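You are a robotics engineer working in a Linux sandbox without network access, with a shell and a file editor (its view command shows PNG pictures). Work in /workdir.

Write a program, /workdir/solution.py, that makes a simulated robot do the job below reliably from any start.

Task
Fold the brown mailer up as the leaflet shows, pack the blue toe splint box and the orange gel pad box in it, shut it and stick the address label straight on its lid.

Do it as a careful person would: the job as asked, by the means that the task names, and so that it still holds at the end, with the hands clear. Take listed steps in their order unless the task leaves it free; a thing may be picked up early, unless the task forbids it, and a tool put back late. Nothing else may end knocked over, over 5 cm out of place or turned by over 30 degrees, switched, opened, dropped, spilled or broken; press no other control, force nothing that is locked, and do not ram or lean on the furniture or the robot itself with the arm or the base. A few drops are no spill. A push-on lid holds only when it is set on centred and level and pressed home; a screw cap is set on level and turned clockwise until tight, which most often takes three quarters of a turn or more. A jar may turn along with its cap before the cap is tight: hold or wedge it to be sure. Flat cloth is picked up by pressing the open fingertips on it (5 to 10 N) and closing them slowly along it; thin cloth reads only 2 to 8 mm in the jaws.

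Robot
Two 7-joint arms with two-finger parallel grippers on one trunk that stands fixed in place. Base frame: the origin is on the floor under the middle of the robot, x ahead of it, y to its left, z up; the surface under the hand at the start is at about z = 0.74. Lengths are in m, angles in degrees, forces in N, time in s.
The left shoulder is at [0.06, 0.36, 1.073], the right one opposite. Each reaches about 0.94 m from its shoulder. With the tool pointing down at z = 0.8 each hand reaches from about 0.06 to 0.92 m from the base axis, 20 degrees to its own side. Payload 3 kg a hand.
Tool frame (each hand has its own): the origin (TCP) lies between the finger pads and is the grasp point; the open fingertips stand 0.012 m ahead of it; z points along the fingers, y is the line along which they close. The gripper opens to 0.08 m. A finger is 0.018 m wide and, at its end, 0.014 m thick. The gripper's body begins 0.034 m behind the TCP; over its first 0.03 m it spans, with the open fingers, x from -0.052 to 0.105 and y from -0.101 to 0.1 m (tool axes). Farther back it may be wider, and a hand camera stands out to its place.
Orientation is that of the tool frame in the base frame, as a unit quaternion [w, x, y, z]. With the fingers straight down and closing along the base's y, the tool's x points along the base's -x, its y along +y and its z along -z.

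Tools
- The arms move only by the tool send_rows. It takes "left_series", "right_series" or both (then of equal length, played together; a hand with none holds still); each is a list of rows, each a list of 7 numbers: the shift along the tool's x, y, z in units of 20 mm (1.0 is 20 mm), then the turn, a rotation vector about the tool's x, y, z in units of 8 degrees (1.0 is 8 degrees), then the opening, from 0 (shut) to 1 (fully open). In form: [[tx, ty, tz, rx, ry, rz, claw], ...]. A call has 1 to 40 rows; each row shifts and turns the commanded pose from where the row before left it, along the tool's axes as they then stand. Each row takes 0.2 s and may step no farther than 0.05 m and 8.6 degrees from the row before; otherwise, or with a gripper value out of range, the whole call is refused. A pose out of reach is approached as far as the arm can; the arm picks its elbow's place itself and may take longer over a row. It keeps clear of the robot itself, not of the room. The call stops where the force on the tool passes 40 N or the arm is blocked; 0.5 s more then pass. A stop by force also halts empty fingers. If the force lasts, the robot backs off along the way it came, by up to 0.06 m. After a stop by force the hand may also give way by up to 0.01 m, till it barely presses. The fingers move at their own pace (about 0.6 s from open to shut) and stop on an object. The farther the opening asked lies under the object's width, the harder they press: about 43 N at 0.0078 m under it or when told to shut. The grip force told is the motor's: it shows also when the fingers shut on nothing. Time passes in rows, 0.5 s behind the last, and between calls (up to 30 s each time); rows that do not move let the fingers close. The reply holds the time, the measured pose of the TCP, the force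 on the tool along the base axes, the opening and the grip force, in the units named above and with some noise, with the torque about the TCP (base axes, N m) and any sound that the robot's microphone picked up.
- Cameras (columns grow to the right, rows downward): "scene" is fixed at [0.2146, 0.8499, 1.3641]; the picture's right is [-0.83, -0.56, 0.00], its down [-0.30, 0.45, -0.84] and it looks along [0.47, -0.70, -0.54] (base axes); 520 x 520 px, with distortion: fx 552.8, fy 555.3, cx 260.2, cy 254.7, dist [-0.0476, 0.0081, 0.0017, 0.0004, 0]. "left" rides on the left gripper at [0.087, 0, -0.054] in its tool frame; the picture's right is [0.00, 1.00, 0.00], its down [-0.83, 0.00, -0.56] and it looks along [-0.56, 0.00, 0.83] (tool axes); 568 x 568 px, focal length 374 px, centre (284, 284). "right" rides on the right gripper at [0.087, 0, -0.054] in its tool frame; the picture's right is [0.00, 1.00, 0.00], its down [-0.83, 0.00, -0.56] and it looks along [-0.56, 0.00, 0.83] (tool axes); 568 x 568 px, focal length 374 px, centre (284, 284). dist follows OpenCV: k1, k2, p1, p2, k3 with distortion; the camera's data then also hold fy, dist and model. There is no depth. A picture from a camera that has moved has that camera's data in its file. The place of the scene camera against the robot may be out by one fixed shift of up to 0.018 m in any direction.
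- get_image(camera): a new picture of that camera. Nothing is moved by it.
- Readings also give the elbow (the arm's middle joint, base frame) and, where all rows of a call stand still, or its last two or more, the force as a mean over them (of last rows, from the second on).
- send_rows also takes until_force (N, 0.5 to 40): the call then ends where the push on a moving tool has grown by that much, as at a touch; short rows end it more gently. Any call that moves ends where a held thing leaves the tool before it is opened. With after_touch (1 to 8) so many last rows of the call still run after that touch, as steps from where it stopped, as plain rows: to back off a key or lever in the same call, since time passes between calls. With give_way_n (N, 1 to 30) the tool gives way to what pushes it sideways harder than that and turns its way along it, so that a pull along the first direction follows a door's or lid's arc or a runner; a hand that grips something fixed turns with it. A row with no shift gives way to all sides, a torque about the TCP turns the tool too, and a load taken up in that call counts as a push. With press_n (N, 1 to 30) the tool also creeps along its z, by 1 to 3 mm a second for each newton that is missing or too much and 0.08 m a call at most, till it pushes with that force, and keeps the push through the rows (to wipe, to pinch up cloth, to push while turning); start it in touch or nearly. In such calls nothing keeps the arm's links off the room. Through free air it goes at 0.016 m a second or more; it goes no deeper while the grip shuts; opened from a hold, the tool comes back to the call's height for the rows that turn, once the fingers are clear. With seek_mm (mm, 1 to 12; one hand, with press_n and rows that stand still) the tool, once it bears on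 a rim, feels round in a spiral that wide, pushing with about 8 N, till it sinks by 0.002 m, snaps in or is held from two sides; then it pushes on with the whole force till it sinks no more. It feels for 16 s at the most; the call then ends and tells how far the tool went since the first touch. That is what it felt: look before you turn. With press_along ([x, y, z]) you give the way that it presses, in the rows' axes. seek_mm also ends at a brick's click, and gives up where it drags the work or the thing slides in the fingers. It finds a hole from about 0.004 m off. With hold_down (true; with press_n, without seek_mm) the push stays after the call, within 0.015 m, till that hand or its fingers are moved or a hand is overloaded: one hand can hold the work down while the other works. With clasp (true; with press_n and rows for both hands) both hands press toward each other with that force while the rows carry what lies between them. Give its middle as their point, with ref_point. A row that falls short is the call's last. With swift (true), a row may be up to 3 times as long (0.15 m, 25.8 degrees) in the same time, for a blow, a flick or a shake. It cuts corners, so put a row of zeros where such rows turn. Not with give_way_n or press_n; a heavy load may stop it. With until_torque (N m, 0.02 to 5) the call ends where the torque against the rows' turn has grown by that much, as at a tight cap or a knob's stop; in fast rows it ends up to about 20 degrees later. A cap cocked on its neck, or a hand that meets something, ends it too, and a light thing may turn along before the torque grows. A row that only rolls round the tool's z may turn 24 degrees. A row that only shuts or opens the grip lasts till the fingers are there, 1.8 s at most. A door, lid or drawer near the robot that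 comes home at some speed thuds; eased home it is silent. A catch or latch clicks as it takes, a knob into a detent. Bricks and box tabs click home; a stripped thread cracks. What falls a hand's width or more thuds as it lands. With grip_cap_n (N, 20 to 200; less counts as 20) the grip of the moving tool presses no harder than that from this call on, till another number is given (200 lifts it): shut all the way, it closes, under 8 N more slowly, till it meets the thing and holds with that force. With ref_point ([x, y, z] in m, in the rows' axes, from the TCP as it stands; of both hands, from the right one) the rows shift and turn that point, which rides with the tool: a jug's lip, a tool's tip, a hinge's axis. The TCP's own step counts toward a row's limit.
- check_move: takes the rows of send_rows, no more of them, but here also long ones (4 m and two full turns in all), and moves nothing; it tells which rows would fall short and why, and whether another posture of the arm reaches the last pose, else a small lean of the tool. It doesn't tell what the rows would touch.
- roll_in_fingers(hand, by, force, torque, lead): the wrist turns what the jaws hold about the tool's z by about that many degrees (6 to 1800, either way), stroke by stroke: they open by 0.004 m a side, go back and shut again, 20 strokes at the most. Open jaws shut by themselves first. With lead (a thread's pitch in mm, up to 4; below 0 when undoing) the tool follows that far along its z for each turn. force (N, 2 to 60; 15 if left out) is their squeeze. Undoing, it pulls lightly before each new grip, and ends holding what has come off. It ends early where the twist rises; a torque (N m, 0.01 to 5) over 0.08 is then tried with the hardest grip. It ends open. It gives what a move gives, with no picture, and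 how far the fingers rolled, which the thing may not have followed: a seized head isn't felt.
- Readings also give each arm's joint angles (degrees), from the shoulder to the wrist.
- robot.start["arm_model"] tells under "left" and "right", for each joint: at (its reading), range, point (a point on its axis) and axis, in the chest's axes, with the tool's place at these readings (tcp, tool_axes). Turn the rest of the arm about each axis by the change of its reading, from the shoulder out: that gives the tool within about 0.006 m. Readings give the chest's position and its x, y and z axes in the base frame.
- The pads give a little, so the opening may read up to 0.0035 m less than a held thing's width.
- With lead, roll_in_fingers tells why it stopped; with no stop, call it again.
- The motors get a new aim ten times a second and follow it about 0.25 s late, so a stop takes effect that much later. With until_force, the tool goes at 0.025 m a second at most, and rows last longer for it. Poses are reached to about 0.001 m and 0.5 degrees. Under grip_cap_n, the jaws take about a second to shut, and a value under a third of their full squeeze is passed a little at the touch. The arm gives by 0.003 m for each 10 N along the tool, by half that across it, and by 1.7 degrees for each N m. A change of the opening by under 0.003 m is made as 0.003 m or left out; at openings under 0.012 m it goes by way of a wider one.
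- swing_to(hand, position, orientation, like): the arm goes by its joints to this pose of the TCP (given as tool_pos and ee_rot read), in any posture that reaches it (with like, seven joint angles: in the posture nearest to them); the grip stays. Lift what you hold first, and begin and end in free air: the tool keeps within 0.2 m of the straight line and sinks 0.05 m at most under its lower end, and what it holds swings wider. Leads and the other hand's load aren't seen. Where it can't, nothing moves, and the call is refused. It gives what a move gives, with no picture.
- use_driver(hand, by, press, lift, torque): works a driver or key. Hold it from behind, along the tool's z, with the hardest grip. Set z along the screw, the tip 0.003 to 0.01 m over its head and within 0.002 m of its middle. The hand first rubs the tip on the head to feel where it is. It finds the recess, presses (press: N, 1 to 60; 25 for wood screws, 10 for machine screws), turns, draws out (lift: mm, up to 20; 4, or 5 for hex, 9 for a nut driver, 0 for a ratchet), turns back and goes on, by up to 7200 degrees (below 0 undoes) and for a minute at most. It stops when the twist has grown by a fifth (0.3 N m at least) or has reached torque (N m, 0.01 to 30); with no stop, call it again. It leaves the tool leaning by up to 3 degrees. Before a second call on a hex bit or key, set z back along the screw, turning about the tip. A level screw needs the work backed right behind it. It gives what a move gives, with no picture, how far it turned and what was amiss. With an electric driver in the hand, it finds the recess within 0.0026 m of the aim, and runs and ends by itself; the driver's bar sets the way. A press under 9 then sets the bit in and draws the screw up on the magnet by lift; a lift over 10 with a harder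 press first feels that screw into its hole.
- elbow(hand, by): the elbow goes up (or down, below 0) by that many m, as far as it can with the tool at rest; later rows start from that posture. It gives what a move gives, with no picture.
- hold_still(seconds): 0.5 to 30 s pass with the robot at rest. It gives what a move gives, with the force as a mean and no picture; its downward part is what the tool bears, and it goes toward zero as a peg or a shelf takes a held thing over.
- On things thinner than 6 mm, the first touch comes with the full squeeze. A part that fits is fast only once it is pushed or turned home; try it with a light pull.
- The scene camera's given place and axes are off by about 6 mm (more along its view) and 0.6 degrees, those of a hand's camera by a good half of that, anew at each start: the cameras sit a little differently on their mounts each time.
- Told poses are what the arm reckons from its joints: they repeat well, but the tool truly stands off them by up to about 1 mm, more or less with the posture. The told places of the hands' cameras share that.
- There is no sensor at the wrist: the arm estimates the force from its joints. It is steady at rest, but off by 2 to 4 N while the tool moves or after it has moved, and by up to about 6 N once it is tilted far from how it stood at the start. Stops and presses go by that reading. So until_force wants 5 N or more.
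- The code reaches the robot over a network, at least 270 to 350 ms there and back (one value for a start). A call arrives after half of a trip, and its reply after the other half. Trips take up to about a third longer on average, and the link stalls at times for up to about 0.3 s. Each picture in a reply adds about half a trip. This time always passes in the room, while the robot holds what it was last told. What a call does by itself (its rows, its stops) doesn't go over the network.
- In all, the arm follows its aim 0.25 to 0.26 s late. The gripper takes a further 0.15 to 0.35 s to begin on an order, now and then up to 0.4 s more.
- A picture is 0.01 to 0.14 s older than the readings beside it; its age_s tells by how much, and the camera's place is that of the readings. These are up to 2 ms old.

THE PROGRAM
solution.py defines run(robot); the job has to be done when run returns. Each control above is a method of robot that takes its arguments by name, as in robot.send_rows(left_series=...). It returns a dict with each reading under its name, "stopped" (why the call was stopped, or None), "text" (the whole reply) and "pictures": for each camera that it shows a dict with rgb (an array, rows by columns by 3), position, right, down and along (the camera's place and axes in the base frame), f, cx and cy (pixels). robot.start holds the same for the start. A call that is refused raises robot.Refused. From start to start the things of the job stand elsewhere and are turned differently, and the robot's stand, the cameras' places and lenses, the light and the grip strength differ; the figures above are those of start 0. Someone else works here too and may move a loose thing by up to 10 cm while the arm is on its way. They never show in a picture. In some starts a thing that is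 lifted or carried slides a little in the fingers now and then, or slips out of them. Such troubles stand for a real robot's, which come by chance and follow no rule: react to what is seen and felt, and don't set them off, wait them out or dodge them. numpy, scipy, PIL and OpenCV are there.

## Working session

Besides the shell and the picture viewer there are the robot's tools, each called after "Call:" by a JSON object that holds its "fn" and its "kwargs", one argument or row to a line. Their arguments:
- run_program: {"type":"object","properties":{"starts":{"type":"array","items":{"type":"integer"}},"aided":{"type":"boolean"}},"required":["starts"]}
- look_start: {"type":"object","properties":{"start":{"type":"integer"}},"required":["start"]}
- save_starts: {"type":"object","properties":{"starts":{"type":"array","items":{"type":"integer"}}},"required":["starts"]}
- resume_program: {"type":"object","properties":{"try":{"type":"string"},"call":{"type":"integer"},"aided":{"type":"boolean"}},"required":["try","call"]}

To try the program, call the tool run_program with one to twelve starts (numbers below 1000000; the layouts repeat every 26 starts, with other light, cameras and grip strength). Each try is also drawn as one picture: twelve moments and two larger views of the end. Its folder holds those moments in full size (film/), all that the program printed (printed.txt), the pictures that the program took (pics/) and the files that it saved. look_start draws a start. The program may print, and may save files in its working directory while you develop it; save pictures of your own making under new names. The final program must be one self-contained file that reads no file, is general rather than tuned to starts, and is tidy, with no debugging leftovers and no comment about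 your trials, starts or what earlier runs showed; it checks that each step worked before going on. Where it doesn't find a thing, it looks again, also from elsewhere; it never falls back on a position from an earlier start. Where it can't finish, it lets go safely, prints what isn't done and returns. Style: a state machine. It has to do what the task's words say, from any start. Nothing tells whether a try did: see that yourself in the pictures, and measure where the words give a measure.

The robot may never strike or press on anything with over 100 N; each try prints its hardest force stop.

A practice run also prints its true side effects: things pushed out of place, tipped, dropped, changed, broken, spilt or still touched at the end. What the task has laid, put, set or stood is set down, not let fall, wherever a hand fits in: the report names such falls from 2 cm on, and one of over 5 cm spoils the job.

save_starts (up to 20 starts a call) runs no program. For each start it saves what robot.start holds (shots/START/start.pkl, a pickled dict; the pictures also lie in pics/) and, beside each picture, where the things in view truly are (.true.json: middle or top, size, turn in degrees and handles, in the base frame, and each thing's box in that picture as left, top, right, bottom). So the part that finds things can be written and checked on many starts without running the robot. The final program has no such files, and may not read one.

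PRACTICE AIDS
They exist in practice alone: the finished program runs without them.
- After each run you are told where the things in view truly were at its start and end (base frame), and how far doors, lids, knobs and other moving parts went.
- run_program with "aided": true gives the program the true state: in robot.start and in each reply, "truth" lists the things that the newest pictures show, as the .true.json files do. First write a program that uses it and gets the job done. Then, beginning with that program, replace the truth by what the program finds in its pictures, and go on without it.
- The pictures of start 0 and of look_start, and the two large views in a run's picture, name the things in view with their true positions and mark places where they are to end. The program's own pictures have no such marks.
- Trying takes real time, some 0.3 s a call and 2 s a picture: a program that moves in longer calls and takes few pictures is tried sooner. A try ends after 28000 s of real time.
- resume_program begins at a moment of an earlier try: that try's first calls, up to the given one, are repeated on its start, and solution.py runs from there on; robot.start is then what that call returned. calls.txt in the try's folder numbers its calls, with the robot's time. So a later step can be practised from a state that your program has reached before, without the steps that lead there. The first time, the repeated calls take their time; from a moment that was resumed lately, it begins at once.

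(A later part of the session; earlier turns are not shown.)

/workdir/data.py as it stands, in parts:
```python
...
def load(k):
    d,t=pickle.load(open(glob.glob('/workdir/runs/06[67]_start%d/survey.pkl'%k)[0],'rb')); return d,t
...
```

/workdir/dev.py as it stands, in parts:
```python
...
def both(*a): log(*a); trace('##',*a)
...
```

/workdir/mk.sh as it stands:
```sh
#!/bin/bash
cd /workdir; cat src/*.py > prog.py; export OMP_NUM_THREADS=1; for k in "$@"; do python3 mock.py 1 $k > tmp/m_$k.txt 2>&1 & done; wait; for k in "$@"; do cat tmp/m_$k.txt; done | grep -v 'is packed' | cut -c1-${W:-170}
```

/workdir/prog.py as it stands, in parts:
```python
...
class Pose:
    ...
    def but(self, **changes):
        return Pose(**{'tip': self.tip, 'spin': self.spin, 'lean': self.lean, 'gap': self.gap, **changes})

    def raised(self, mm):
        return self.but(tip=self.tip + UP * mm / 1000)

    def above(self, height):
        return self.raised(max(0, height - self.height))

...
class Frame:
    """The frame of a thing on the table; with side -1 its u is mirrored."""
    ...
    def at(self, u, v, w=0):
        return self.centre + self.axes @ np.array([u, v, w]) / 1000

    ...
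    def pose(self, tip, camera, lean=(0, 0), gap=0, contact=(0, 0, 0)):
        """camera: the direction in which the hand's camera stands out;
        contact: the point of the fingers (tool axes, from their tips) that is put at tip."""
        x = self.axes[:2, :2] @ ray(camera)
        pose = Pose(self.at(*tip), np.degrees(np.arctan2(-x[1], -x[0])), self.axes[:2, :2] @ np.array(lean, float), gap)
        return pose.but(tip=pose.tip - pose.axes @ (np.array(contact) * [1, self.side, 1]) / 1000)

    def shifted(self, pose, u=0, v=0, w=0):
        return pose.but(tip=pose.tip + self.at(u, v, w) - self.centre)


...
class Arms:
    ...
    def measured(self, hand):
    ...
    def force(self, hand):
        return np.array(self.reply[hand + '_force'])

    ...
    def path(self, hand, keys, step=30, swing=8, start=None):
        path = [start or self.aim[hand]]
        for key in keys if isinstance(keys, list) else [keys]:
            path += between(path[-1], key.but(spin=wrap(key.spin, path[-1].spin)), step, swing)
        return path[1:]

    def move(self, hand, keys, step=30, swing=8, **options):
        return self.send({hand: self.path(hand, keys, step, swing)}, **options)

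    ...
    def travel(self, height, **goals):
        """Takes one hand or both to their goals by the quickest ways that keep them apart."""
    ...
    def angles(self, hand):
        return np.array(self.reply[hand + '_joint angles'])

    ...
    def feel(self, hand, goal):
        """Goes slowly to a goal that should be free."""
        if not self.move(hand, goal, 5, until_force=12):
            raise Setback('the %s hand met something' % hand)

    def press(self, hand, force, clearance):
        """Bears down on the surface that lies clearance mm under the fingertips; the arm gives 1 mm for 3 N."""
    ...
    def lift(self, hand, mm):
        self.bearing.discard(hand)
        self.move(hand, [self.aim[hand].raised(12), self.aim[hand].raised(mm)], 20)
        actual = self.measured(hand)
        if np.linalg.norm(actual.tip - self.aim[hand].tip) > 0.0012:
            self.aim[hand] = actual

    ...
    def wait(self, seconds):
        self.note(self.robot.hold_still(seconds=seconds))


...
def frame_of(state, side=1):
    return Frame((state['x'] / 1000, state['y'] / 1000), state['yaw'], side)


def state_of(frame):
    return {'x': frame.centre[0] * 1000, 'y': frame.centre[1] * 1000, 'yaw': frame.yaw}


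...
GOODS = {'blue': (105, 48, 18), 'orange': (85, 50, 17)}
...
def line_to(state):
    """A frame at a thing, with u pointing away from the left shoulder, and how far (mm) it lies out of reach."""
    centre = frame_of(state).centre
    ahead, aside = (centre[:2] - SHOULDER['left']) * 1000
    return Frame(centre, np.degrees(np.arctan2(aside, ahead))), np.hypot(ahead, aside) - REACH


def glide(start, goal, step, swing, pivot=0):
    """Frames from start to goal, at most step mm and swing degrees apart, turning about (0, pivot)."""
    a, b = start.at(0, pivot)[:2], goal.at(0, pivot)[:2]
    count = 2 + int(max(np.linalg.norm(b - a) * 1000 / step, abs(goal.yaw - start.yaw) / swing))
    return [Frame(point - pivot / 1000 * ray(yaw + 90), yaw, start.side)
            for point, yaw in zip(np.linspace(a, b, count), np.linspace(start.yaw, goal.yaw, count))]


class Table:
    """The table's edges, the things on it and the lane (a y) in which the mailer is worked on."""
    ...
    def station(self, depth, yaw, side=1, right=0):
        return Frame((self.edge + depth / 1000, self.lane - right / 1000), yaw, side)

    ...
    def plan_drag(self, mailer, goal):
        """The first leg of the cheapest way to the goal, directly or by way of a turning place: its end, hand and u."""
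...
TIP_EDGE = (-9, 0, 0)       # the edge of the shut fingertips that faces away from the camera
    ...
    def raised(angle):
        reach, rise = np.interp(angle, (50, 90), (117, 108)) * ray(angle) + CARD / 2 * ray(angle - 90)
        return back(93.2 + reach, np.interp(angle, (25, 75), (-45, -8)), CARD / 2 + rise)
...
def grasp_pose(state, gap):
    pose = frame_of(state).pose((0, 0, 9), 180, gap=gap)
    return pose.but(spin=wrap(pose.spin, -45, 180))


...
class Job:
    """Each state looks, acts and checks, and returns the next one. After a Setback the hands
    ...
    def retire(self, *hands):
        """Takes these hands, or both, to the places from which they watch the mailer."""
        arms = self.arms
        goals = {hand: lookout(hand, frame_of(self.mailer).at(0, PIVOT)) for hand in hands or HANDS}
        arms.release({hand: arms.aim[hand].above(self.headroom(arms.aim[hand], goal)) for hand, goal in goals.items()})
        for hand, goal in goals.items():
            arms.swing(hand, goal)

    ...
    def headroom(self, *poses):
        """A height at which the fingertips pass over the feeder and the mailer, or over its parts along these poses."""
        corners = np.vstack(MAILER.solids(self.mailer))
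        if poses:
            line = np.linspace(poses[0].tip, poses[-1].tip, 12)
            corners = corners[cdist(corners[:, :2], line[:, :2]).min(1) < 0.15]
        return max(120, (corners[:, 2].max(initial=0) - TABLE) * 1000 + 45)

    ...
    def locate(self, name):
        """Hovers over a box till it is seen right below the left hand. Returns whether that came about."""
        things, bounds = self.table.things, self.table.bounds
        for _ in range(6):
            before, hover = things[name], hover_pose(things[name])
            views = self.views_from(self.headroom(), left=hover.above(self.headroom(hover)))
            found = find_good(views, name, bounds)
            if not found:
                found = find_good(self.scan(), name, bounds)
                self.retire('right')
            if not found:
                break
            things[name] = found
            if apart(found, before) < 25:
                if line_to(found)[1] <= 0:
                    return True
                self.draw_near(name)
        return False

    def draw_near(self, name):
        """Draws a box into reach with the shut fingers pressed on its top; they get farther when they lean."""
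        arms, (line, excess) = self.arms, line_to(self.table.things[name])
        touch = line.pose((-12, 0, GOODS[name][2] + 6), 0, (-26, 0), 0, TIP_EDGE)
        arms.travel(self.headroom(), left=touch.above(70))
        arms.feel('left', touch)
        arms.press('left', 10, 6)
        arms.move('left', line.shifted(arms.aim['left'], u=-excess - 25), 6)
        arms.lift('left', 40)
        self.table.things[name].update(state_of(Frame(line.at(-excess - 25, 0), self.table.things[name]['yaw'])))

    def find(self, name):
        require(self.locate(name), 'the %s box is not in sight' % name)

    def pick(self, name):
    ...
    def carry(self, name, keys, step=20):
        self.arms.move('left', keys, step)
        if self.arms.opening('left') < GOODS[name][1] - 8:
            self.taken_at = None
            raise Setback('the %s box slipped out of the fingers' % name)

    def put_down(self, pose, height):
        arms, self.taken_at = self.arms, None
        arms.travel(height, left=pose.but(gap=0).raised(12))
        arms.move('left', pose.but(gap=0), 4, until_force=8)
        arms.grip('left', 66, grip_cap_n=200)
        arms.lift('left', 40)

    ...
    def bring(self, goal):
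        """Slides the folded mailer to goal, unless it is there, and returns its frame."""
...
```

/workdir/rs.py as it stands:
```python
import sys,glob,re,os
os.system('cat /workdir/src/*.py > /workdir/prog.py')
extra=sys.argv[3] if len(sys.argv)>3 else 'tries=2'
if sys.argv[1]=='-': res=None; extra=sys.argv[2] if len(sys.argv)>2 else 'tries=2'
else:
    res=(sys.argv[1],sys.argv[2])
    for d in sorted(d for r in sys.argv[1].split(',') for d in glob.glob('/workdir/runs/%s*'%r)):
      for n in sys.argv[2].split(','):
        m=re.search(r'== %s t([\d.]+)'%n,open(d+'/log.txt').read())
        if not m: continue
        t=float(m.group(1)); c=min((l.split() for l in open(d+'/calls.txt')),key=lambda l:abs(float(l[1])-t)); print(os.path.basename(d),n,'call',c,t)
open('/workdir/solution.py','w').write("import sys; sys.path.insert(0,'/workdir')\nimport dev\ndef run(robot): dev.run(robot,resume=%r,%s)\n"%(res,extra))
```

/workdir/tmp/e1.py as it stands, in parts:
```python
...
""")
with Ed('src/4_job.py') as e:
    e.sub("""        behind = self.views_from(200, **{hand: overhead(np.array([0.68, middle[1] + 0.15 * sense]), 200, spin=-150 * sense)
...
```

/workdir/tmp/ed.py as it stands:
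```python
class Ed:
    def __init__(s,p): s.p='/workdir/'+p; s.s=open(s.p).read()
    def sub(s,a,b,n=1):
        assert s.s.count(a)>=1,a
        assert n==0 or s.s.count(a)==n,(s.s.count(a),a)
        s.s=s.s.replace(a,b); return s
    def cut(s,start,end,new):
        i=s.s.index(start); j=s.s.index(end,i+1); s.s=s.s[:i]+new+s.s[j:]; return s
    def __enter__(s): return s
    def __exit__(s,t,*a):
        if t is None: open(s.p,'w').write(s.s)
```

```bash
cd /workdir && python3 - <<'E'
import json,glob
C=[l.split() for l in open('runs/093_start5013/calls.txt')]
P={int(f.split('/')[-1][:3]):f for f in glob.glob('runs/093_start5013/pics/*.json') if 'true' not in f}
o=[]
for i,c in enumerate(C[50:235],50):
    dt=float(c[1])-float(C[i-1][1]); n=int(c[0])
    s='%d:%s%.1f'%(n,{'send_rows':'r','get_image':'I','swing_to':'S','hold_still':'H'}[c[3]],dt)
    if n in P: s+=P[n].split('_')[-1][0]
    o.append(s)
print(' '.join(o))
E
grep -h "limit" runs/091*/printed.txt runs/092*/log.txt | cut -c1-220; sed -n 1,30p runs/092_start13/log.txt | cut -c1-200
```

```text
51:S1.1l 52:S1.8 53:S2.3 54:r2.1 55:r2.1 56:I0.4 57:S2.9l 58:r1.7 59:r2.3 60:r1.3 61:r5.1l 62:H5.9 63:r3.1 64:r1.3 65:r2.3 66:S2.1 67:S2.1 68:I0.3 69:I0.6 70:S2.8l 71:r2.1 72:r2.1 73:I0.5 74:S3.3 75:r1.7 76:r2.3 77:r1.3 78:r5.2 79:H5.9 80:r3.1 81:r1.4 82:r2.3 83:S2.0 84:S2.6 85:I0.3 86:I0.6l 87:r3.3r 88:r2.1 89:r1.1 90:I0.4 91:r1.6 92:r1.2r 93:r2.0 94:r2.4 95:r1.3 96:S1.7 97:S1.3 98:I0.4 99:I0.5 100:r3.3 101:r2.1 102:r1.1 103:I0.3 104:r9.3 105:r2.7 106:r1.2 107:I0.4l 108:r6.3r 109:r2.1 110:r1.2 111:r1.4 112:r1.2 113:I0.5r 114:r2.2 115:S3.7 116:S1.3 117:S2.6 118:r2.0 119:r2.1 120:r1.1 121:I0.4 122:S3.1l 123:r1.7r 124:r2.2 125:r1.3 126:r5.3 127:H18.9 128:r3.5r 129:r1.3 130:r2.3 131:S2.5 132:S2.5 133:I0.4r 134:I0.5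 135:S2.9 136:r2.0 137:r2.1 138:I0.4 139:S3.9 140:r1.3r 141:r1.9 142:r1.8 143:r8.9 144:r2.7 145:r1.9 146:r2.0 147:r1.2 148:r1.1 149:r1.2l 150:r1.2 151:r2.6 152:r5.7 153:H15.9 154:r4.5 155:r1.5 156:r1.3 157:r1.3 158:r1.9 159:S3.2 160:S2.1 161:I0.4 162:I0.5 163:S3.5l 164:r3.4r 165:r2.1 166:r1.1 167:I0.4 168:S3.4 169:r1.7l 170:r2.3 171:r1.5 172:r4.9 173:H28.9 174:r2.9 175:r1.3 176:r2.4 177:S1.9 178:S3.2 179:I0.4 180:I0.6 181:S1.6 182:S1.4 183:S3.7 184:r1.6 185:I0.5 186:r2.0 187:r2.1 188:r4.1 189:S3.3 190:r2.0 191:r1.5 192:r4.3 193:H3.9 194:r5.1 195:r2.7l 196:S3.0r 197:S4.3 198:r1.5 199:r1.5 200:r5.7 201:H3.9 202:r4.3r 203:r2.5 204:S4.1 205:r1.6 206:r2.5 207:r1.9 208:S1.7 209:I0.4 210:I0.5 211:S3.8 212:r1.8 213:I0.4 214:r2.1 215:r1.9l 216:r1.6r 217:S4.2 218:r1.5 219:r1.6 220:r4.3 221:H3.9l 222:r5.1 223:r2.0 224:S3.6 225:S3.8 226:r1.5 227:r1.4 228:r5.7 229:H3.9 230:r4.3 231:r2.3 232:S3.8 233:r1.5 234:r2.5 235:r1.9
Could not crease the wings of the lid: a hand was stopped: stopped in row 22 (right hand): the force on the tool passed its limit at 40 N (.
Could not raise the back wall: a hand was stopped: stopped in row 1 (right hand): the force on the tool passed its limit at 40 N (t.
  95 TEXT stopped in row 35 (right hand): the force on the tool passed its limit at 40 N (the readings are from after the stop); the commanded pose is now the measured one
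95 PRINT Could not crease the wings of the lid: a hand was stopped: stopped in row 35 (right hand): the force on the tool passed its limit at 40 N (.
== SURVEY t0.0 real 0 
  20 good l1,l3 q0.92/0.92 0.2s blue e(1.8 -1.0 0.1)
  20 good l1,l3 q0.89 0.0s orange e(0.3 -1.2 -1.2)
  20 feeder r2,r4 q0.43/0.43 0.1s (667 -426 -66.8)
== CLEAR t20.2 real 30 edge 0.401 left 0.596 lane 0.10
  25 good l9 q0.95 0.0s blue e(1.1 -1.1 0.1)
  49 good l11 q0.93 0.1s blue e(1.3 0.1 0.0)
  54 good l12 q1.00 0.1s orange e(-0.0 -1.3 -0.5)
  78 good l14 q1.00 0.1s orange e(0.8 -0.9 -0.4)
== WINGS t77.9 real 103 
  86 track l15 q0.99 0.1s (633 -125 42.3) e(-0.7 -2.4 -0.7)
  95 TEXT stopped in row 35 (right hand): the force on the tool passed its limit at 40 N (the readings are from after the stop); the commanded pose is now the measured one
95 PRINT Could not crease the wings of the lid: a hand was stopped: stopped in row 35 (right hand): the force on the tool passed its limit at 40 N (.
== WINGS1 t101.7 real 154 
  106 track l16,r17 q0.09/0.11 0.5s NONE
  115 track l16,r17,l18,r19,l20,r21 q0.05/0.11 1.3s NONE
115 PRINT Could not crease the wings of the lid: the mailer is not in sight.
== WINGS2 t115.4 real 173 
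  127 track l22,r23 q0.10/0.13 0.5s NONE
  137 track l22,r23,l24,r25,l26,r27 q0.07/0.99 1.3s (573 89 87.8) e(1.1 -0.3 -0.2)
  148 track r28 q0.99 0.1s (573 89 87.7) e(0.6 -0.3 -0.3)
  152 track r29 q0.99 0.1s (558 100 90.6) e(-0.1 -1.1 -0.4)
  164 track l30 q0.97 0.1s (558 100 90.7) e(0.2 -1.2 -0.3)
  195 track l31,r32 q0.99 0.2s (559 100 90.8) e(0.8 -1.2 -0.2) Rwing 87/88
  203 track r33 q1.00 0.1s (559 100 90.7) e(0.7 -1.2 -0.3)
  234 track l34,r35 q0.99 0.2s (559 100 90.6) e(0.2 -1.0 -0.4) Lwing 86/87
== TUCK t233.9 real 358 
  241 track r36 q0.98 0.1s (559 100 90.6) e(0.3 -1.1 -0.4)
  255 track r37 q0.97 0.1s (439 104 2.4) e(-0.1 -0.3 -0.6)
  268 track r38 q0.86 0.1s (434 99 -0.0) e(-0.3 -1.0 -0.0)
```

```bash
cd /workdir && cat > solution.py <<'E'
def run(robot):
    print(robot.start['text'][:1200])
    for c in ('scene','left','right'): r=robot.get_image(camera=c)
    print([(t['name'],t.get('centre'),t.get('yaw'),t.get('tilt'),t.get('now')) for t in r.get('truth',[]) if t['name']=='brown mailer' or abs(t.get('now',0))>2])
E
```

```text
(no output)
```

Call:
{"fn": "resume_program", "kwargs": {
  "try": "093_start5013",
  "call": 91,
  "aided": true
}}

```text
start 5013: the program ran to its end; ended at 183 s after 3 calls; force stops 1, the hardest at 40 N; side effects: parcel right side is still touched; picture: runs/097_start5013/film.png
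truly, at the start (base frame, m): brown mailer middle [0.655, 0.093, 0.741], turned 46.0 degrees; blue toe splint box middle [0.625, 0.429, 0.749], turned 152.0 degrees; brown mailer inside top [0.652, 0.096, 0.743], turned 46.0 degrees; orange gel pad box middle [0.778, 0.336, 0.748], turned 172.0 degrees; address label middle [0.716, -0.289, 0.815], turned -118.0 degrees; brown mailer right lid wing middle [0.605, 0.289, 0.741], turned to 0.0 degrees (shut 90.0, open 0.0); brown mailer tuck flap middle [0.474, 0.271, 0.741], turned to -0.0 degrees (shut 90.0, open 0.0); brown mailer right back ear middle [0.675, 0.235, 0.741], turned to 0.0 degrees (shut 90.0, open 0.0); brown mailer lid middle [0.532, 0.214, 0.741], turned to -0.0 degrees (shut 90.0, open 0.0); brown mailer left front ear middle [0.636, -0.049, 0.741], turned to -0.0 degrees (shut 90.0, open 0.0); brown mailer left inner wall middle [0.521, -0.043, 0.741], turned to 0.0 degrees (shut 90.0, open 0.0); brown mailer left wall top middle [0.544, -0.02, 0.741], turned to 0.0 degrees (shut 90.0, open 0.0); brown mailer left outer wall middle [0.568, 0.004, 0.741], turned to -0.0 degrees (shut 90.0, open 0.0); brown mailer back wall middle [0.593, 0.154, 0.741], turned to -0.0 degrees (shut 90.0, open 0.0); brown mailer right wall top middle [0.766, 0.205, 0.741], turned to 0.0 degrees (shut 90.0, open 0.0); brown mailer right outer wall middle [0.742, 0.181, 0.741], turned to -0.0 degrees (shut 90.0, open 0.0)
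truly, at the end (base frame, m): brown mailer middle [0.56, 0.102, 0.741], turned 87.0 degrees; blue toe splint box middle [0.625, 0.429, 0.749], turned 152.0 degrees; brown mailer inside top [0.556, 0.102, 0.743], turned 87.0 degrees; orange gel pad box middle [0.874, 0.312, 0.748], turned 170.0 degrees; address label middle [0.716, -0.289, 0.815], turned -118.0 degrees; brown mailer right outer wall middle [0.566, 0.226, 0.741], turned to -0.0 degrees (shut 90.0, open 0.0); brown mailer right wall top middle [0.568, 0.26, 0.742], turned to 0.2 degrees (shut 90.0, open 0.0); brown mailer right inner wall middle [0.569, 0.293, 0.742], turned to -0.0 degrees (shut 90.0, open 0.0); brown mailer right front ear middle [0.651, 0.213, 0.742], turned to 0.0 degrees (shut 90.0, open 0.0); brown mailer right back ear middle [0.48, 0.221, 0.742], turned to 0.0 degrees (shut 90.0, open 0.0); brown mailer front wall middle [0.646, 0.098, 0.742], turned to 0.0 degrees (shut 90.0, open 0.0); brown mailer back wall middle [0.473, 0.107, 0.742], turned to 0.0 degrees (shut 90.0, open 0.0); brown mailer right lid wing middle [0.391, 0.194, 0.764], turned to 87.5 degrees (shut 90.0, open 0.0); brown mailer lid middle [0.387, 0.111, 0.741], turned to -0.0 degrees (shut 90.0, open 0.0); brown mailer left outer wall middle [0.553, -0.022, 0.741], turned to -0.0 degrees (shut 90.0, open 0.0); brown mailer left front ear middle [0.639, -0.017, 0.742], turned to 0.0 degrees (shut 90.0, open 0.0)
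truly, parts that move: brown mailer right lid wing turns from 90 (shut) to 0 (open) degrees: 0 at the start, 0 to 149.9 on the way, 87.5 at the end; brown mailer tuck flap turns from 90 (shut) to 0 (open) degrees: -0 at the start, -0 to -0 on the way, -0 at the end; brown mailer right back ear turns from 90 (shut) to 0 (open) degrees: 0 at the start, 0 to 0 on the way, 0 at the end; brown mailer lid turns from 90 (shut) to 0 (open) degrees: -0 at the start, -0 to -0 on the way, -0 at the end; brown mailer left front ear turns from 90 (shut) to 0 (open) degrees: -0 at the start, -0 to -0 on the way, 0 at the end; brown mailer left inner wall turns from 90 (shut) to 0 (open) degrees: 0 at the start, 0 to 0 on the way, -0 at the end; brown mailer left wall top turns from 90 (shut) to 0 (open) degrees: 0 at the start, 0 to 0.2 on the way, 0.2 at the end; brown mailer left outer wall turns from 90 (shut) to 0 (open) degrees: -0 at the start, -0 to -0 on the way, -0 at the end
time: 180.5
left_tool_pos: [0.5665, 0.2277, 0.7553]
left_ee_rot: [0.0, 0.724, 0.69, 0.0]
left_force: [-1.7, 0.1, 2.5]
left_moment: [-0.16, 0.08, 0.04]
left_opening: 0.0799
left_grasp_force: 0.4
left_joint angles: [10.0, 31.4, 3.8, 130.0, -6.2, 18.7, -73.6]
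left_elbow: [0.2909, 0.3139, 1.3001]
right_tool_pos: [0.4793, -0.1194, 1.0213]
right_ee_rot: [-0.002, -0.706, 0.708, 0.0]
right_force: [0.3, 0.4, 0.3]
right_moment: [-0.03, 0.02, -0.11]
right_opening: 0.0799
right_grasp_force: 0.1
right_joint angles: [30.3, -7.3, -0.5, 134.8, -0.2, 52.8, -59.8]
right_elbow: [0.0961, -0.3399, 1.397]
left joints allow a turn about the tool's z of: [170.0, -240.0]
chest position: [0.0001, -0.0002, 1.0729]
chest axes: [[1.0, 0.0, 0.0001], [0.0, 1.0, 0.0], [-0.0001, 0.0, 1.0]]
stops so far: 1, the hardest at 40 N
stopped in row 3 (left hand): the force on the tool passed its limit at 40 N (the readings are from after the stop); the commanded pose is now the measured one
[('brown mailer', [0.56, 0.102, 0.741], 87.0, 0, None), ('brown mailer right lid wing', [0.391, 0.194, 0.764], None, None, 87.5)]
```

```bash
cd /workdir && cat > tmp/probe.py <<'E'
import sys; sys.path.insert(0,'/workdir')
import prog as P, numpy as np
np.set_printoptions(precision=1,suppress=True,linewidth=200)
def run(robot):
    import pickle
    st={**pickle.load(open('/workdir/shots/21/start.pkl','rb')),**{k:v for k,v in robot.start.items() if k!='arm_model'}}
    class R:
        start=st; Refused=robot.Refused
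        def __getattr__(s,n): return getattr(robot,n)
    J=P.Job(R()); a=J.arms; a.wait(0.5)
    for h in P.HANDS: a.aim[h]=a.measured(h)
    print('F',a.force('left'),a.aim['left'].tip*1000,a.aim['left'].spin,a.angles('left'))
    a.aim['left']=a.aim['left'].raised(-7).but(gap=78); a.bearing.add('left')
    T=J.table=P.Table(.401,.7); T.lane=.1
    T.things={'blue':dict(x=625,y=429,yaw=152),'orange':dict(x=874,y=312,yaw=170),'feeder':dict(x=757,y=-311,yaw=-118)}
    J.mailer={'x':559,'y':100,'yaw':90.3,('wing',1):87,('wing',-1):87}
    end,hand,u=T.plan_drag(J.mailer,T.station(32,0,-1)); print(end.centre,end.yaw,hand,u)
    frames=P.glide(P.frame_of(J.mailer),end,6,1.8,P.PIVOT); spots=[f.at(u,0) for f in frames]; pressed=a.aim['left']
    poses=[pressed.but(tip=pressed.tip+s-spots[0],spin=pressed.spin+1.06*(f.yaw-frames[0].yaw)) for s,f in zip(spots[1:],frames[1:])]
    try:
        for i in range(0,len(poses),N):
            a.move('left',poses[i:i+N]); 
            if i<12 or N>1: print(i,'F',a.force('left'),a.measured('left').tip*1000,a.angles('left'))
            if i>12 and N==1: break
    except P.Setback as e: print(e)
E
(cat tmp/probe.py; echo "N=1") > solution.py
```

```text
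(no output)
```

Call:
{"fn": "resume_program", "kwargs": {
  "try": "093_start5013",
  "call": 90
}}

```text
start 5013: the program ran to its end; ended at 196 s after 15 calls; force stops 0; side effects: parcel right side is still touched; picture: runs/098_start5013/film.png
truly, at the start (base frame, m): brown mailer middle [0.655, 0.093, 0.741], turned 46.0 degrees; blue toe splint box middle [0.625, 0.429, 0.749], turned 152.0 degrees; brown mailer inside top [0.652, 0.096, 0.743], turned 46.0 degrees; orange gel pad box middle [0.778, 0.336, 0.748], turned 172.0 degrees; address label middle [0.716, -0.289, 0.815], turned -118.0 degrees; brown mailer right lid wing middle [0.605, 0.289, 0.741], turned to 0.0 degrees (shut 90.0, open 0.0); brown mailer tuck flap middle [0.474, 0.271, 0.741], turned to -0.0 degrees (shut 90.0, open 0.0); brown mailer right back ear middle [0.675, 0.235, 0.741], turned to 0.0 degrees (shut 90.0, open 0.0); brown mailer lid middle [0.532, 0.214, 0.741], turned to -0.0 degrees (shut 90.0, open 0.0); brown mailer left front ear middle [0.636, -0.049, 0.741], turned to -0.0 degrees (shut 90.0, open 0.0); brown mailer left inner wall middle [0.521, -0.043, 0.741], turned to 0.0 degrees (shut 90.0, open 0.0); brown mailer left wall top middle [0.544, -0.02, 0.741], turned to 0.0 degrees (shut 90.0, open 0.0); brown mailer left outer wall middle [0.568, 0.004, 0.741], turned to -0.0 degrees (shut 90.0, open 0.0); brown mailer back wall middle [0.593, 0.154, 0.741], turned to -0.0 degrees (shut 90.0, open 0.0); brown mailer right wall top middle [0.766, 0.205, 0.741], turned to 0.0 degrees (shut 90.0, open 0.0); brown mailer right outer wall middle [0.742, 0.181, 0.741], turned to -0.0 degrees (shut 90.0, open 0.0)
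truly, at the end (base frame, m): brown mailer middle [0.535, 0.099, 0.741], turned 63.0 degrees; blue toe splint box middle [0.625, 0.429, 0.749], turned 152.0 degrees; brown mailer inside top [0.531, 0.101, 0.743], turned 63.0 degrees; orange gel pad box middle [0.874, 0.312, 0.748], turned 170.0 degrees; address label middle [0.716, -0.289, 0.815], turned -118.0 degrees; brown mailer right outer wall middle [0.591, 0.21, 0.741], turned to -0.0 degrees (shut 90.0, open 0.0); brown mailer right wall top middle [0.606, 0.24, 0.741], turned to 0.2 degrees (shut 90.0, open 0.0); brown mailer right inner wall middle [0.621, 0.27, 0.742], turned to -0.0 degrees (shut 90.0, open 0.0); brown mailer right front ear middle [0.663, 0.163, 0.742], turned to 0.0 degrees (shut 90.0, open 0.0); brown mailer right back ear middle [0.51, 0.241, 0.742], turned to 0.0 degrees (shut 90.0, open 0.0); brown mailer front wall middle [0.612, 0.06, 0.742], turned to 0.0 degrees (shut 90.0, open 0.0); brown mailer back wall middle [0.457, 0.139, 0.742], turned to 0.0 degrees (shut 90.0, open 0.0); brown mailer right lid wing middle [0.418, 0.252, 0.764], turned to 87.5 degrees (shut 90.0, open 0.0); brown mailer lid middle [0.381, 0.177, 0.742], turned to -0.0 degrees (shut 90.0, open 0.0); brown mailer left outer wall middle [0.479, -0.011, 0.742], turned to 0.0 degrees (shut 90.0, open 0.0); brown mailer left front ear middle [0.559, -0.042, 0.742], turned to 0.0 degrees (shut 90.0, open 0.0)
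truly, parts that move: brown mailer right lid wing turns from 90 (shut) to 0 (open) degrees: 0 at the start, 0 to 149.9 on the way, 87.5 at the end; brown mailer tuck flap turns from 90 (shut) to 0 (open) degrees: -0 at the start, -0 to -0 on the way, -0 at the end; brown mailer right back ear turns from 90 (shut) to 0 (open) degrees: 0 at the start, 0 to 0 on the way, 0 at the end; brown mailer lid turns from 90 (shut) to 0 (open) degrees: -0 at the start, -0 to -0 on the way, -0 at the end; brown mailer left front ear turns from 90 (shut) to 0 (open) degrees: -0 at the start, -0 to -0 on the way, 0 at the end; brown mailer left inner wall turns from 90 (shut) to 0 (open) degrees: 0 at the start, 0 to 0 on the way, -0 at the end; brown mailer left wall top turns from 90 (shut) to 0 (open) degrees: 0 at the start, 0 to 0.2 on the way, 0.2 at the end; brown mailer left outer wall turns from 90 (shut) to 0 (open) degrees: -0 at the start, -0 to -0 on the way, 0 at the end
F [-7.8  2.5 22.2] [564.9 228.3 743.1] -91.78275170075148 [ 10.3  31.4   3.5 130.2  -5.9  18.5 -72.9]
[0.4 0.1 0.7] -1.4210854715202004e-14 left 124
0 F [-7.4  2.2 20.7] [567.3 227.6 743.3] [  9.9  31.6   3.8 129.8  -6.3  18.8 -74.1]
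1 F [-8.6  3.3 21.8] [569.7 226.4 743.2] [  9.5  31.9   4.2 129.2  -6.9  19.1 -75.5]
2 F [-6.8 -0.9 20.6] [571.6 225.8 743.3] [  9.   32.1   4.7 128.8  -7.4  19.3 -76.9]
3 F [-7.7  0.3 21.1] [574.  224.8 743.1] [  8.6  32.4   5.1 128.3  -7.9  19.6 -78.3]
4 F [-5.   0.4 19.6] [576.4 223.6 743.3] [  8.2  32.6   5.5 127.8  -8.5  19.9 -79.9]
5 F [-6.7  0.5 20.6] [578.2 223.  743.2] [  7.9  32.8   5.8 127.3  -9.   20.2 -81.1]
6 F [-6.5  1.6 20.4] [580.4 221.6 743.3] [  7.5  33.1   6.2 126.8  -9.6  20.5 -82.6]
7 F [-4.1  1.7 20.4] [582.5 220.3 743.4] [  7.3  33.3   6.4 126.3 -10.3  20.8 -83.9]
8 F [-3.5  1.4 20.4] [584.4 218.8 743.2] [  8.1  33.5   5.8 125.9  -9.3  20.9 -86.6]
9 F [-5.1  1.8 20.6] [585.7 217.9 743.2] [  8.   33.7   6.1 125.5  -9.7  21.2 -87.6]
10 F [-4.4  2.4 19.1] [587.8 216.1 743.1] [  7.8  33.9   6.4 125.  -10.5  21.4 -89. ]
11 F [-3.1  2.3 18.4] [589.6 213.8 743.2] [  7.3  34.2   6.9 124.5 -10.9  21.8 -90.5]
```

```bash
cd /workdir && (cat tmp/probe.py; echo "N=20") > solution.py
```

```text
(no output)
```

Call:
{"fn": "resume_program", "kwargs": {
  "try": "093_start5013",
  "call": 90
}}

```text
start 5013: the program ran to its end; ended at 194 s after 4 calls; force stops 0; side effects: parcel right front ear is still touched; parcel right side is still touched; picture: runs/099_start5013/film.png
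truly, at the start (base frame, m): brown mailer middle [0.655, 0.093, 0.741], turned 46.0 degrees; blue toe splint box middle [0.625, 0.429, 0.749], turned 152.0 degrees; brown mailer inside top [0.652, 0.096, 0.743], turned 46.0 degrees; orange gel pad box middle [0.778, 0.336, 0.748], turned 172.0 degrees; address label middle [0.716, -0.289, 0.815], turned -118.0 degrees; brown mailer right lid wing middle [0.605, 0.289, 0.741], turned to 0.0 degrees (shut 90.0, open 0.0); brown mailer tuck flap middle [0.474, 0.271, 0.741], turned to -0.0 degrees (shut 90.0, open 0.0); brown mailer right back ear middle [0.675, 0.235, 0.741], turned to 0.0 degrees (shut 90.0, open 0.0); brown mailer lid middle [0.532, 0.214, 0.741], turned to -0.0 degrees (shut 90.0, open 0.0); brown mailer left front ear middle [0.636, -0.049, 0.741], turned to -0.0 degrees (shut 90.0, open 0.0); brown mailer left inner wall middle [0.521, -0.043, 0.741], turned to 0.0 degrees (shut 90.0, open 0.0); brown mailer left wall top middle [0.544, -0.02, 0.741], turned to 0.0 degrees (shut 90.0, open 0.0); brown mailer left outer wall middle [0.568, 0.004, 0.741], turned to -0.0 degrees (shut 90.0, open 0.0); brown mailer back wall middle [0.593, 0.154, 0.741], turned to -0.0 degrees (shut 90.0, open 0.0); brown mailer right wall top middle [0.766, 0.205, 0.741], turned to 0.0 degrees (shut 90.0, open 0.0); brown mailer right outer wall middle [0.742, 0.181, 0.741], turned to -0.0 degrees (shut 90.0, open 0.0)
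truly, at the end (base frame, m): brown mailer middle [0.445, 0.119, 0.741], turned -3.0 degrees; blue toe splint box middle [0.625, 0.429, 0.749], turned 152.0 degrees; brown mailer inside top [0.446, 0.123, 0.743], turned -3.0 degrees; orange gel pad box middle [0.874, 0.312, 0.748], turned 170.0 degrees; address label middle [0.716, -0.289, 0.815], turned -118.0 degrees; brown mailer right outer wall middle [0.569, 0.111, 0.741], turned to -0.0 degrees (shut 90.0, open 0.0); brown mailer right wall top middle [0.603, 0.109, 0.741], turned to 0.2 degrees (shut 90.0, open 0.0); brown mailer right inner wall middle [0.636, 0.107, 0.742], turned to -0.0 degrees (shut 90.0, open 0.0); brown mailer right front ear middle [0.555, 0.026, 0.742], turned to -0.0 degrees (shut 90.0, open 0.0); brown mailer right back ear middle [0.565, 0.197, 0.742], turned to 0.0 degrees (shut 90.0, open 0.0); brown mailer front wall middle [0.44, 0.032, 0.742], turned to 0.0 degrees (shut 90.0, open 0.0); brown mailer back wall middle [0.451, 0.206, 0.742], turned to -0.0 degrees (shut 90.0, open 0.0); brown mailer right lid wing middle [0.539, 0.287, 0.764], turned to 87.4 degrees (shut 90.0, open 0.0); brown mailer lid middle [0.456, 0.291, 0.742], turned to 0.0 degrees (shut 90.0, open 0.0); brown mailer left outer wall middle [0.322, 0.126, 0.741], turned to -0.3 degrees (shut 90.0, open 0.0); brown mailer left front ear middle [0.325, 0.04, 0.742], turned to 0.0 degrees (shut 90.0, open 0.0)
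truly, parts that move: brown mailer right lid wing turns from 90 (shut) to 0 (open) degrees: 0 at the start, 0 to 87.5 on the way, 87.4 at the end; brown mailer tuck flap turns from 90 (shut) to 0 (open) degrees: -0 at the start, -0 to -0 on the way, -0 at the end; brown mailer right back ear turns from 90 (shut) to 0 (open) degrees: 0 at the start, 0 to 0 on the way, 0 at the end; brown mailer lid turns from 90 (shut) to 0 (open) degrees: -0 at the start, -0 to -0 on the way, 0 at the end; brown mailer left front ear turns from 90 (shut) to 0 (open) degrees: -0 at the start, -0 to -0 on the way, 0 at the end; brown mailer left inner wall turns from 90 (shut) to 0 (open) degrees: 0 at the start, 0 to 0 on the way, 0 at the end; brown mailer left wall top turns from 90 (shut) to 0 (open) degrees: 0 at the start, 0 to 0 on the way, 0 at the end; brown mailer left outer wall turns from 90 (shut) to 0 (open) degrees: -0 at the start, -0.3 to -0 on the way, -0.3 at the end
F [-7.8  2.5 22.2] [564.8 228.4 743.1] -91.78275170075148 [ 10.3  31.4   3.5 130.2  -5.9  18.5 -72.9]
[0.4 0.1 0.7] -1.4210854715202004e-14 left 124
0 F [-4.5  4.4 20.5] [599.1 198.2 743.3] [   5.4   35.9    9.9  121.6  -15.4   23.6 -101.1]
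20 F [ 0.9  5.8 18.2] [592.1 139.8 743.2] [   2.8   38.6   17.8  118.3  -25.8   26.4 -126.4]
40 F [ 3.1  4.8 22.3] [567.2 105.3 743.4] [   2.4   38.7   21.8  119.7  -31.7   26.5 -138.8]
```

```bash
cd /workdir && python3 - <<'E'
import sys; sys.path.insert(0,'tmp')
from ed import Ed
with Ed('src/4_job.py') as e:
    e.sub('"""Hovers over a box till it is seen right below the left hand. Returns whether that came about."""',
          '"""Hovers over a box till it is seen right below the left hand, in reach. Returns whether that came about."""')
    e.cut('    def draw_near(self, name):','    def find(self, name):','''    def draw_near(self, name):
        """Draws a box into reach with the shut fingers pressed on its top; they get farther when they lean."""
        arms, state = self.arms, self.table.things[name]
        line, excess = line_to(state)
        touch, way = line.pose((-12, 0, GOODS[name][2] + 6), 0, (-26, 0), 0, TIP_EDGE), -excess - 25
        arms.travel(self.headroom(), left=touch.above(70))
        arms.feel('left', touch)
        arms.press('left', 10, 6)
        arms.move('left', line.shifted(arms.aim['left'], way), 6)
        arms.lift('left', 40)
        self.table.things[name] = state_of(Frame(line.at(way, 0), state['yaw']))

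''')
E
cat > tmp/far2.py <<'E'
def shove(self,name,y,way):
    arms=self.arms; self.retire(); self.find(name); self.pick(name)
    spot={'x':60+np.sqrt(770**2-(y-360)**2),'y':y,'yaw':self.table.things[name]['yaw'] if name=='orange' else 0}
    self.carry(name,[arms.aim['left'].but(tip=(.78,.46,.80)),P.grasp_pose(spot,0).raised(50)]); self.table.things[name]=spot; self.put_down(P.grasp_pose(spot,0),0)
    line,excess=P.line_to(spot)
    touch=line.pose((-14,0,P.GOODS[name][2]+6),0,(-20,0),0,P.TIP_EDGE)
    arms.travel(self.headroom(),left=touch.above(70)); arms.feel('left',touch); arms.press('left',7,6)
    arms.move('left',line.shifted(arms.aim['left'],u=way),6); arms.lift('left',40); self.retire()
    both('shoved',excess+780,way)
pack=P.Job.pack; done=[]
def pack2(self,name,under):
    if name not in done:
        done.append(name); self.bring(self.table.station(90,-90,right=self.aside))
        shove(self,name,self.table.lane*1000+(150 if name=='blue' else 200),90 if name=='orange' else 40)
    return pack(self,name,under)
P.Job.pack=pack2
E
python3 rs.py - "tries=4,until='SHUT',setup='far2'"; awk 'length>120' prog.py; ./mk.sh 9 1 | head -40
```

```text
9 lane 0.10 t 960 pics 57 {'blue': '11,8'} l124>(51 52)+0 c55 r29 0.3s | l124>(155 0)+171 c68 r0 0.0s | l124>(155 0)+71 c83 r0 0.0s | l124>(32 0)-90 c83 r0 0.0s
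     WIl0 WIr-0 WIr16 WIl8 WIl0 WIr-0 WIl21 WIr-1 WIl0 WIr-0 TUl0 TUr-0 TUr12 TUl44 TUl0 TUr-0 BAr32 BAl10 BAl0 BAr-0 FRl8 FRr-24 FRl0 FRr-0 LEr54 LEl1 LEl0 LEl-2 LEl0 LE
     WINGS limit left 7 10,-5,8,167,68,27,-136 100
     WINGS AA 51 r.wrist/l6 L17,26,8,145,-22,10,-44 R54,27,-4,131,55,32,-90 151
     FRONT_WALL left lid 6 cam 331
     LEFT_EARS HH 10 body/block 415
     RIGHT_EARS HH 10 block/body 485
     RIGHT_WALL AA 55 r.bump/w L-15,23,37,149,38,14,-123 R79,25,-34,128,26,33,40 589
     PACK_BLUE left lid 6 fing+ 731
     PACK_ORANGE left lid 6 fing+ 765
     SHUT AA 53 l.body/w L8,8,13,141,63,35,-35 R29,46,5,98,78,35,-124 824
     LABEL right lid 4 pad- 912
1 lane 0.10 t 927 pics 55 {} l-124>(85 108)+0 c101 r152 0.3s | l-124>(155 0)-107 c104 r0 0.0s | l124>(155 0)-7 c104 r0 0.0s | l124>(32 0)-90 c97 r0 0.0s
     WIl0 WIr-0 WIr16 WIl8 WIl0 WIr-0 WIl21 WIr-1 WIl0 WIr-0 TUl0 TUr-0 TUr12 TUl44 TUl0 TUr-0 BAr32 BAl10 BAl0 BAr-0 FRl8 FRr-24 FRl0 FRr-0 LEr54 LEl1 LEl0 LEl-2 LEl0 LE
     WINGS AA 44 r.block/l6 L42,26,-8,115,5,40,-58 R3,-4,25,131,2,53,-63 41
     WINGS limit left 7 10,-5,8,167,68,27,-136 71
     FRONT_WALL left lid 6 cam 302
     LEFT_EARS HH 10 body/block 386
     RIGHT_EARS HH 10 block/body 456
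     RIGHT_WALL AA 55 r.bump/w L-15,23,37,149,38,14,-123 R79,25,-34,128,26,33,40 560
     PACK_BLUE left lid 6 fing+ 699
     PACK_ORANGE left lid 6 fing+ 730
     SHUT AA 53 l.body/w L8,8,13,141,63,35,-35 R29,46,5,98,78,35,-124 789
     LABEL right lid 4 pad+ 879
     DAB sw right low -22 pad- 926
     DAB sw right lid 7 body 926
     DAB sw right feeder 27 cam 926
```

Call:
{"fn": "run_program", "kwargs": {
  "starts": [9,4],
  "aided": true
}}

```text
start 9: the program ran to its end; ended at 982 s after 414 calls; force stops 0; side effects: none; picture: runs/100_start9/film.png
truly, at the start (base frame, m): brown mailer middle [0.536, 0.162, 0.741], turned -81.0 degrees; blue toe splint box middle [0.604, 0.457, 0.749], turned 46.0 degrees; brown mailer inside top [0.54, 0.163, 0.743], turned -81.0 degrees; orange gel pad box middle [0.804, 0.395, 0.748], turned 15.0 degrees; address label middle [0.719, -0.194, 0.815], turned -58.0 degrees; brown mailer left inner wall middle [0.507, 0.351, 0.741], turned to 0.0 degrees (shut 90.0, open 0.0); brown mailer left wall top middle [0.512, 0.318, 0.741], turned to 0.0 degrees (shut 90.0, open 0.0); brown mailer left outer wall middle [0.517, 0.285, 0.741], turned to -0.0 degrees (shut 90.0, open 0.0); brown mailer left back ear middle [0.603, 0.289, 0.741], turned to 0.0 degrees (shut 90.0, open 0.0); brown mailer left front ear middle [0.434, 0.263, 0.741], turned to -0.0 degrees (shut 90.0, open 0.0); brown mailer right inner wall middle [0.565, -0.027, 0.741], turned to 0.0 degrees (shut 90.0, open 0.0); brown mailer right wall top middle [0.56, 0.006, 0.741], turned to 0.0 degrees (shut 90.0, open 0.0); brown mailer right outer wall middle [0.555, 0.04, 0.741], turned to -0.0 degrees (shut 90.0, open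 0.0); brown mailer right back ear middle [0.638, 0.062, 0.741], turned to 0.0 degrees (shut 90.0, open 0.0); brown mailer left lid wing middle [0.691, 0.292, 0.741], turned to 0.0 degrees (shut 90.0, open 0.0); label feeder middle [0.755, -0.172, 0.777], turned -58.0 degrees
truly, at the end (base frame, m): brown mailer middle [0.49, 0.1, 0.741], turned -90.0 degrees; blue toe splint box middle [0.494, 0.101, 0.752], turned 90.0 degrees; brown mailer inside top [0.494, 0.1, 0.743], turned -90.0 degrees; orange gel pad box middle [0.495, 0.103, 0.769], turned -90.0 degrees; address label middle [0.719, -0.194, 0.815], turned -58.0 degrees; brown mailer right lid wing middle [0.589, 0.017, 0.846], turned to 86.8 degrees (shut 90.0, open 0.0); brown mailer right wall top middle [0.49, 0.009, 0.803], turned to 87.9 degrees (shut 90.0, open 0.0); brown mailer lid middle [0.597, 0.1, 0.825], turned to -64.8 degrees (shut 90.0, open 0.0); brown mailer left lid wing middle [0.588, 0.183, 0.846], turned to 86.8 degrees (shut 90.0, open 0.0); brown mailer right inner wall middle [0.49, 0.013, 0.773], turned to 91.4 degrees (shut 90.0, open 0.0); brown mailer front wall middle [0.433, 0.099, 0.772], turned to 90.1 degrees (shut 90.0, open 0.0); brown mailer tuck flap middle [0.654, 0.1, 0.874], turned to 50.2 degrees (shut 90.0, open 0.0); brown mailer left wall top middle [0.49, 0.19, 0.803], turned to 88.5 degrees (shut 90.0, open 0.0); brown mailer right outer wall middle [0.49, 0.006, 0.772], turned to 89.5 degrees (shut 90.0, open 0.0); brown mailer back wall middle [0.547, 0.1, 0.772], turned to 89.4 degrees (shut 90.0, open 0.0); brown mailer right front ear middle [0.459, 0.009, 0.771], turned to 89.5 degrees (shut 90.0, open 0.0)
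truly, parts that move: brown mailer left inner wall turns from 90 (shut) to 0 (open) degrees: 0 at the start, 0 to 108 on the way, 90.8 at the end; brown mailer left wall top turns from 90 (shut) to 0 (open) degrees: 0 at the start, 0 to 99.1 on the way, 88.5 at the end; brown mailer left outer wall turns from 90 (shut) to 0 (open) degrees: -0 at the start, -0.4 to 90.4 on the way, 89.5 at the end; brown mailer left back ear turns from 90 (shut) to 0 (open) degrees: 0 at the start, -71.8 to 140.7 on the way, 89.5 at the end; brown mailer left front ear turns from 90 (shut) to 0 (open) degrees: -0 at the start, -0 to 151.2 on the way, 89.5 at the end; brown mailer right inner wall turns from 90 (shut) to 0 (open) degrees: 0 at the start, 0 to 121.7 on the way, 91.4 at the end; brown mailer right wall top turns from 90 (shut) to 0 (open) degrees: 0 at the start, 0 to 89.1 on the way, 87.9 at the end; brown mailer right outer wall turns from 90 (shut) to 0 (open) degrees: -0 at the start, -0 to 90.4 on the way, 89.5 at the end

start 4: the program ran to its end; ended at 1054 s after 448 calls; force stops 0; side effects: none; picture: runs/100_start4/film.png
truly, at the start (base frame, m): brown mailer middle [0.572, -0.092, 0.741], turned -81.0 degrees; blue toe splint box middle [0.551, 0.206, 0.749], turned -96.0 degrees; brown mailer inside top [0.576, -0.091, 0.743], turned -81.0 degrees; orange gel pad box middle [0.777, 0.248, 0.748], turned 157.0 degrees; address label middle [0.65, -0.421, 0.815], turned -107.0 degrees; brown mailer right front ear middle [0.506, -0.218, 0.741], turned to -0.0 degrees (shut 90.0, open 0.0); brown mailer left inner wall middle [0.543, 0.097, 0.741], turned to 0.0 degrees (shut 90.0, open 0.0); brown mailer right outer wall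 middle [0.592, -0.214, 0.741], turned to -0.0 degrees (shut 90.0, open 0.0); brown mailer right wall top middle [0.597, -0.248, 0.741], turned to 0.0 degrees (shut 90.0, open 0.0); brown mailer right inner wall middle [0.602, -0.281, 0.741], turned to 0.0 degrees (shut 90.0, open 0.0); brown mailer left wall top middle [0.548, 0.064, 0.741], turned to 0.0 degrees (shut 90.0, open 0.0); brown mailer front wall middle [0.487, -0.105, 0.741], turned to 0.0 degrees (shut 90.0, open 0.0); brown mailer left outer wall middle [0.553, 0.031, 0.741], turned to -0.0 degrees (shut 90.0, open 0.0); brown mailer left front ear middle [0.47, 0.009, 0.741], turned to -0.0 degrees (shut 90.0, open 0.0); brown mailer right back ear middle [0.675, -0.192, 0.741], turned to 0.0 degrees (shut 90.0, open 0.0); brown mailer left back ear middle [0.639, 0.035, 0.741], turned to 0.0 degrees (shut 90.0, open 0.0)
truly, at the end (base frame, m): brown mailer middle [0.54, 0.099, 0.741], turned -91.0 degrees; blue toe splint box middle [0.545, 0.1, 0.752], turned -90.0 degrees; brown mailer inside top [0.544, 0.099, 0.743], turned -91.0 degrees; orange gel pad box middle [0.545, 0.1, 0.769], turned 90.0 degrees; address label middle [0.65, -0.421, 0.815], turned -107.0 degrees; brown mailer right lid wing middle [0.638, 0.015, 0.846], turned to 86.2 degrees (shut 90.0, open 0.0); brown mailer right wall top middle [0.539, 0.009, 0.803], turned to 88.0 degrees (shut 90.0, open 0.0); brown mailer lid middle [0.648, 0.098, 0.825], turned to -65.0 degrees (shut 90.0, open 0.0); brown mailer left lid wing middle [0.64, 0.181, 0.846], turned to 86.8 degrees (shut 90.0, open 0.0); brown mailer right inner wall middle [0.539, 0.013, 0.773], turned to 91.3 degrees (shut 90.0, open 0.0); brown mailer front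 wall middle [0.484, 0.1, 0.772], turned to 90.2 degrees (shut 90.0, open 0.0); brown mailer left wall top middle [0.541, 0.189, 0.803], turned to 88.4 degrees (shut 90.0, open 0.0); brown mailer right outer wall middle [0.539, 0.006, 0.772], turned to 89.5 degrees (shut 90.0, open 0.0); brown mailer tuck flap middle [0.705, 0.098, 0.874], turned to 50.2 degrees (shut 90.0, open 0.0); brown mailer right front ear middle [0.508, 0.009, 0.771], turned to 89.5 degrees (shut 90.0, open 0.0); brown mailer back wall middle [0.597, 0.099, 0.772], turned to 89.3 degrees (shut 90.0, open 0.0)
truly, parts that move: brown mailer right front ear turns from 90 (shut) to 0 (open) degrees: -0 at the start, -0 to 148.5 on the way, 89.5 at the end; brown mailer left inner wall turns from 90 (shut) to 0 (open) degrees: 0 at the start, 0 to 107.2 on the way, 91 at the end; brown mailer right outer wall turns from 90 (shut) to 0 (open) degrees: -0 at the start, -0 to 90.4 on the way, 89.5 at the end; brown mailer right wall top turns from 90 (shut) to 0 (open) degrees: 0 at the start, 0 to 89.2 on the way, 88 at the end; brown mailer right inner wall turns from 90 (shut) to 0 (open) degrees: 0 at the start, 0 to 115.7 on the way, 91.3 at the end; brown mailer left wall top turns from 90 (shut) to 0 (open) degrees: 0 at the start, 0 to 98 on the way, 88.4 at the end; brown mailer front wall turns from 90 (shut) to 0 (open) degrees: 0 at the start, 0 to 131.8 on the way, 90.2 at the end; brown mailer left outer wall turns from 90 (shut) to 0 (open) degrees: -0 at the start, -0.4 to 90.4 on the way, 89.5 at the end
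Could not move the two boxes out of the way: the orange box slipped out of the fingers.
```

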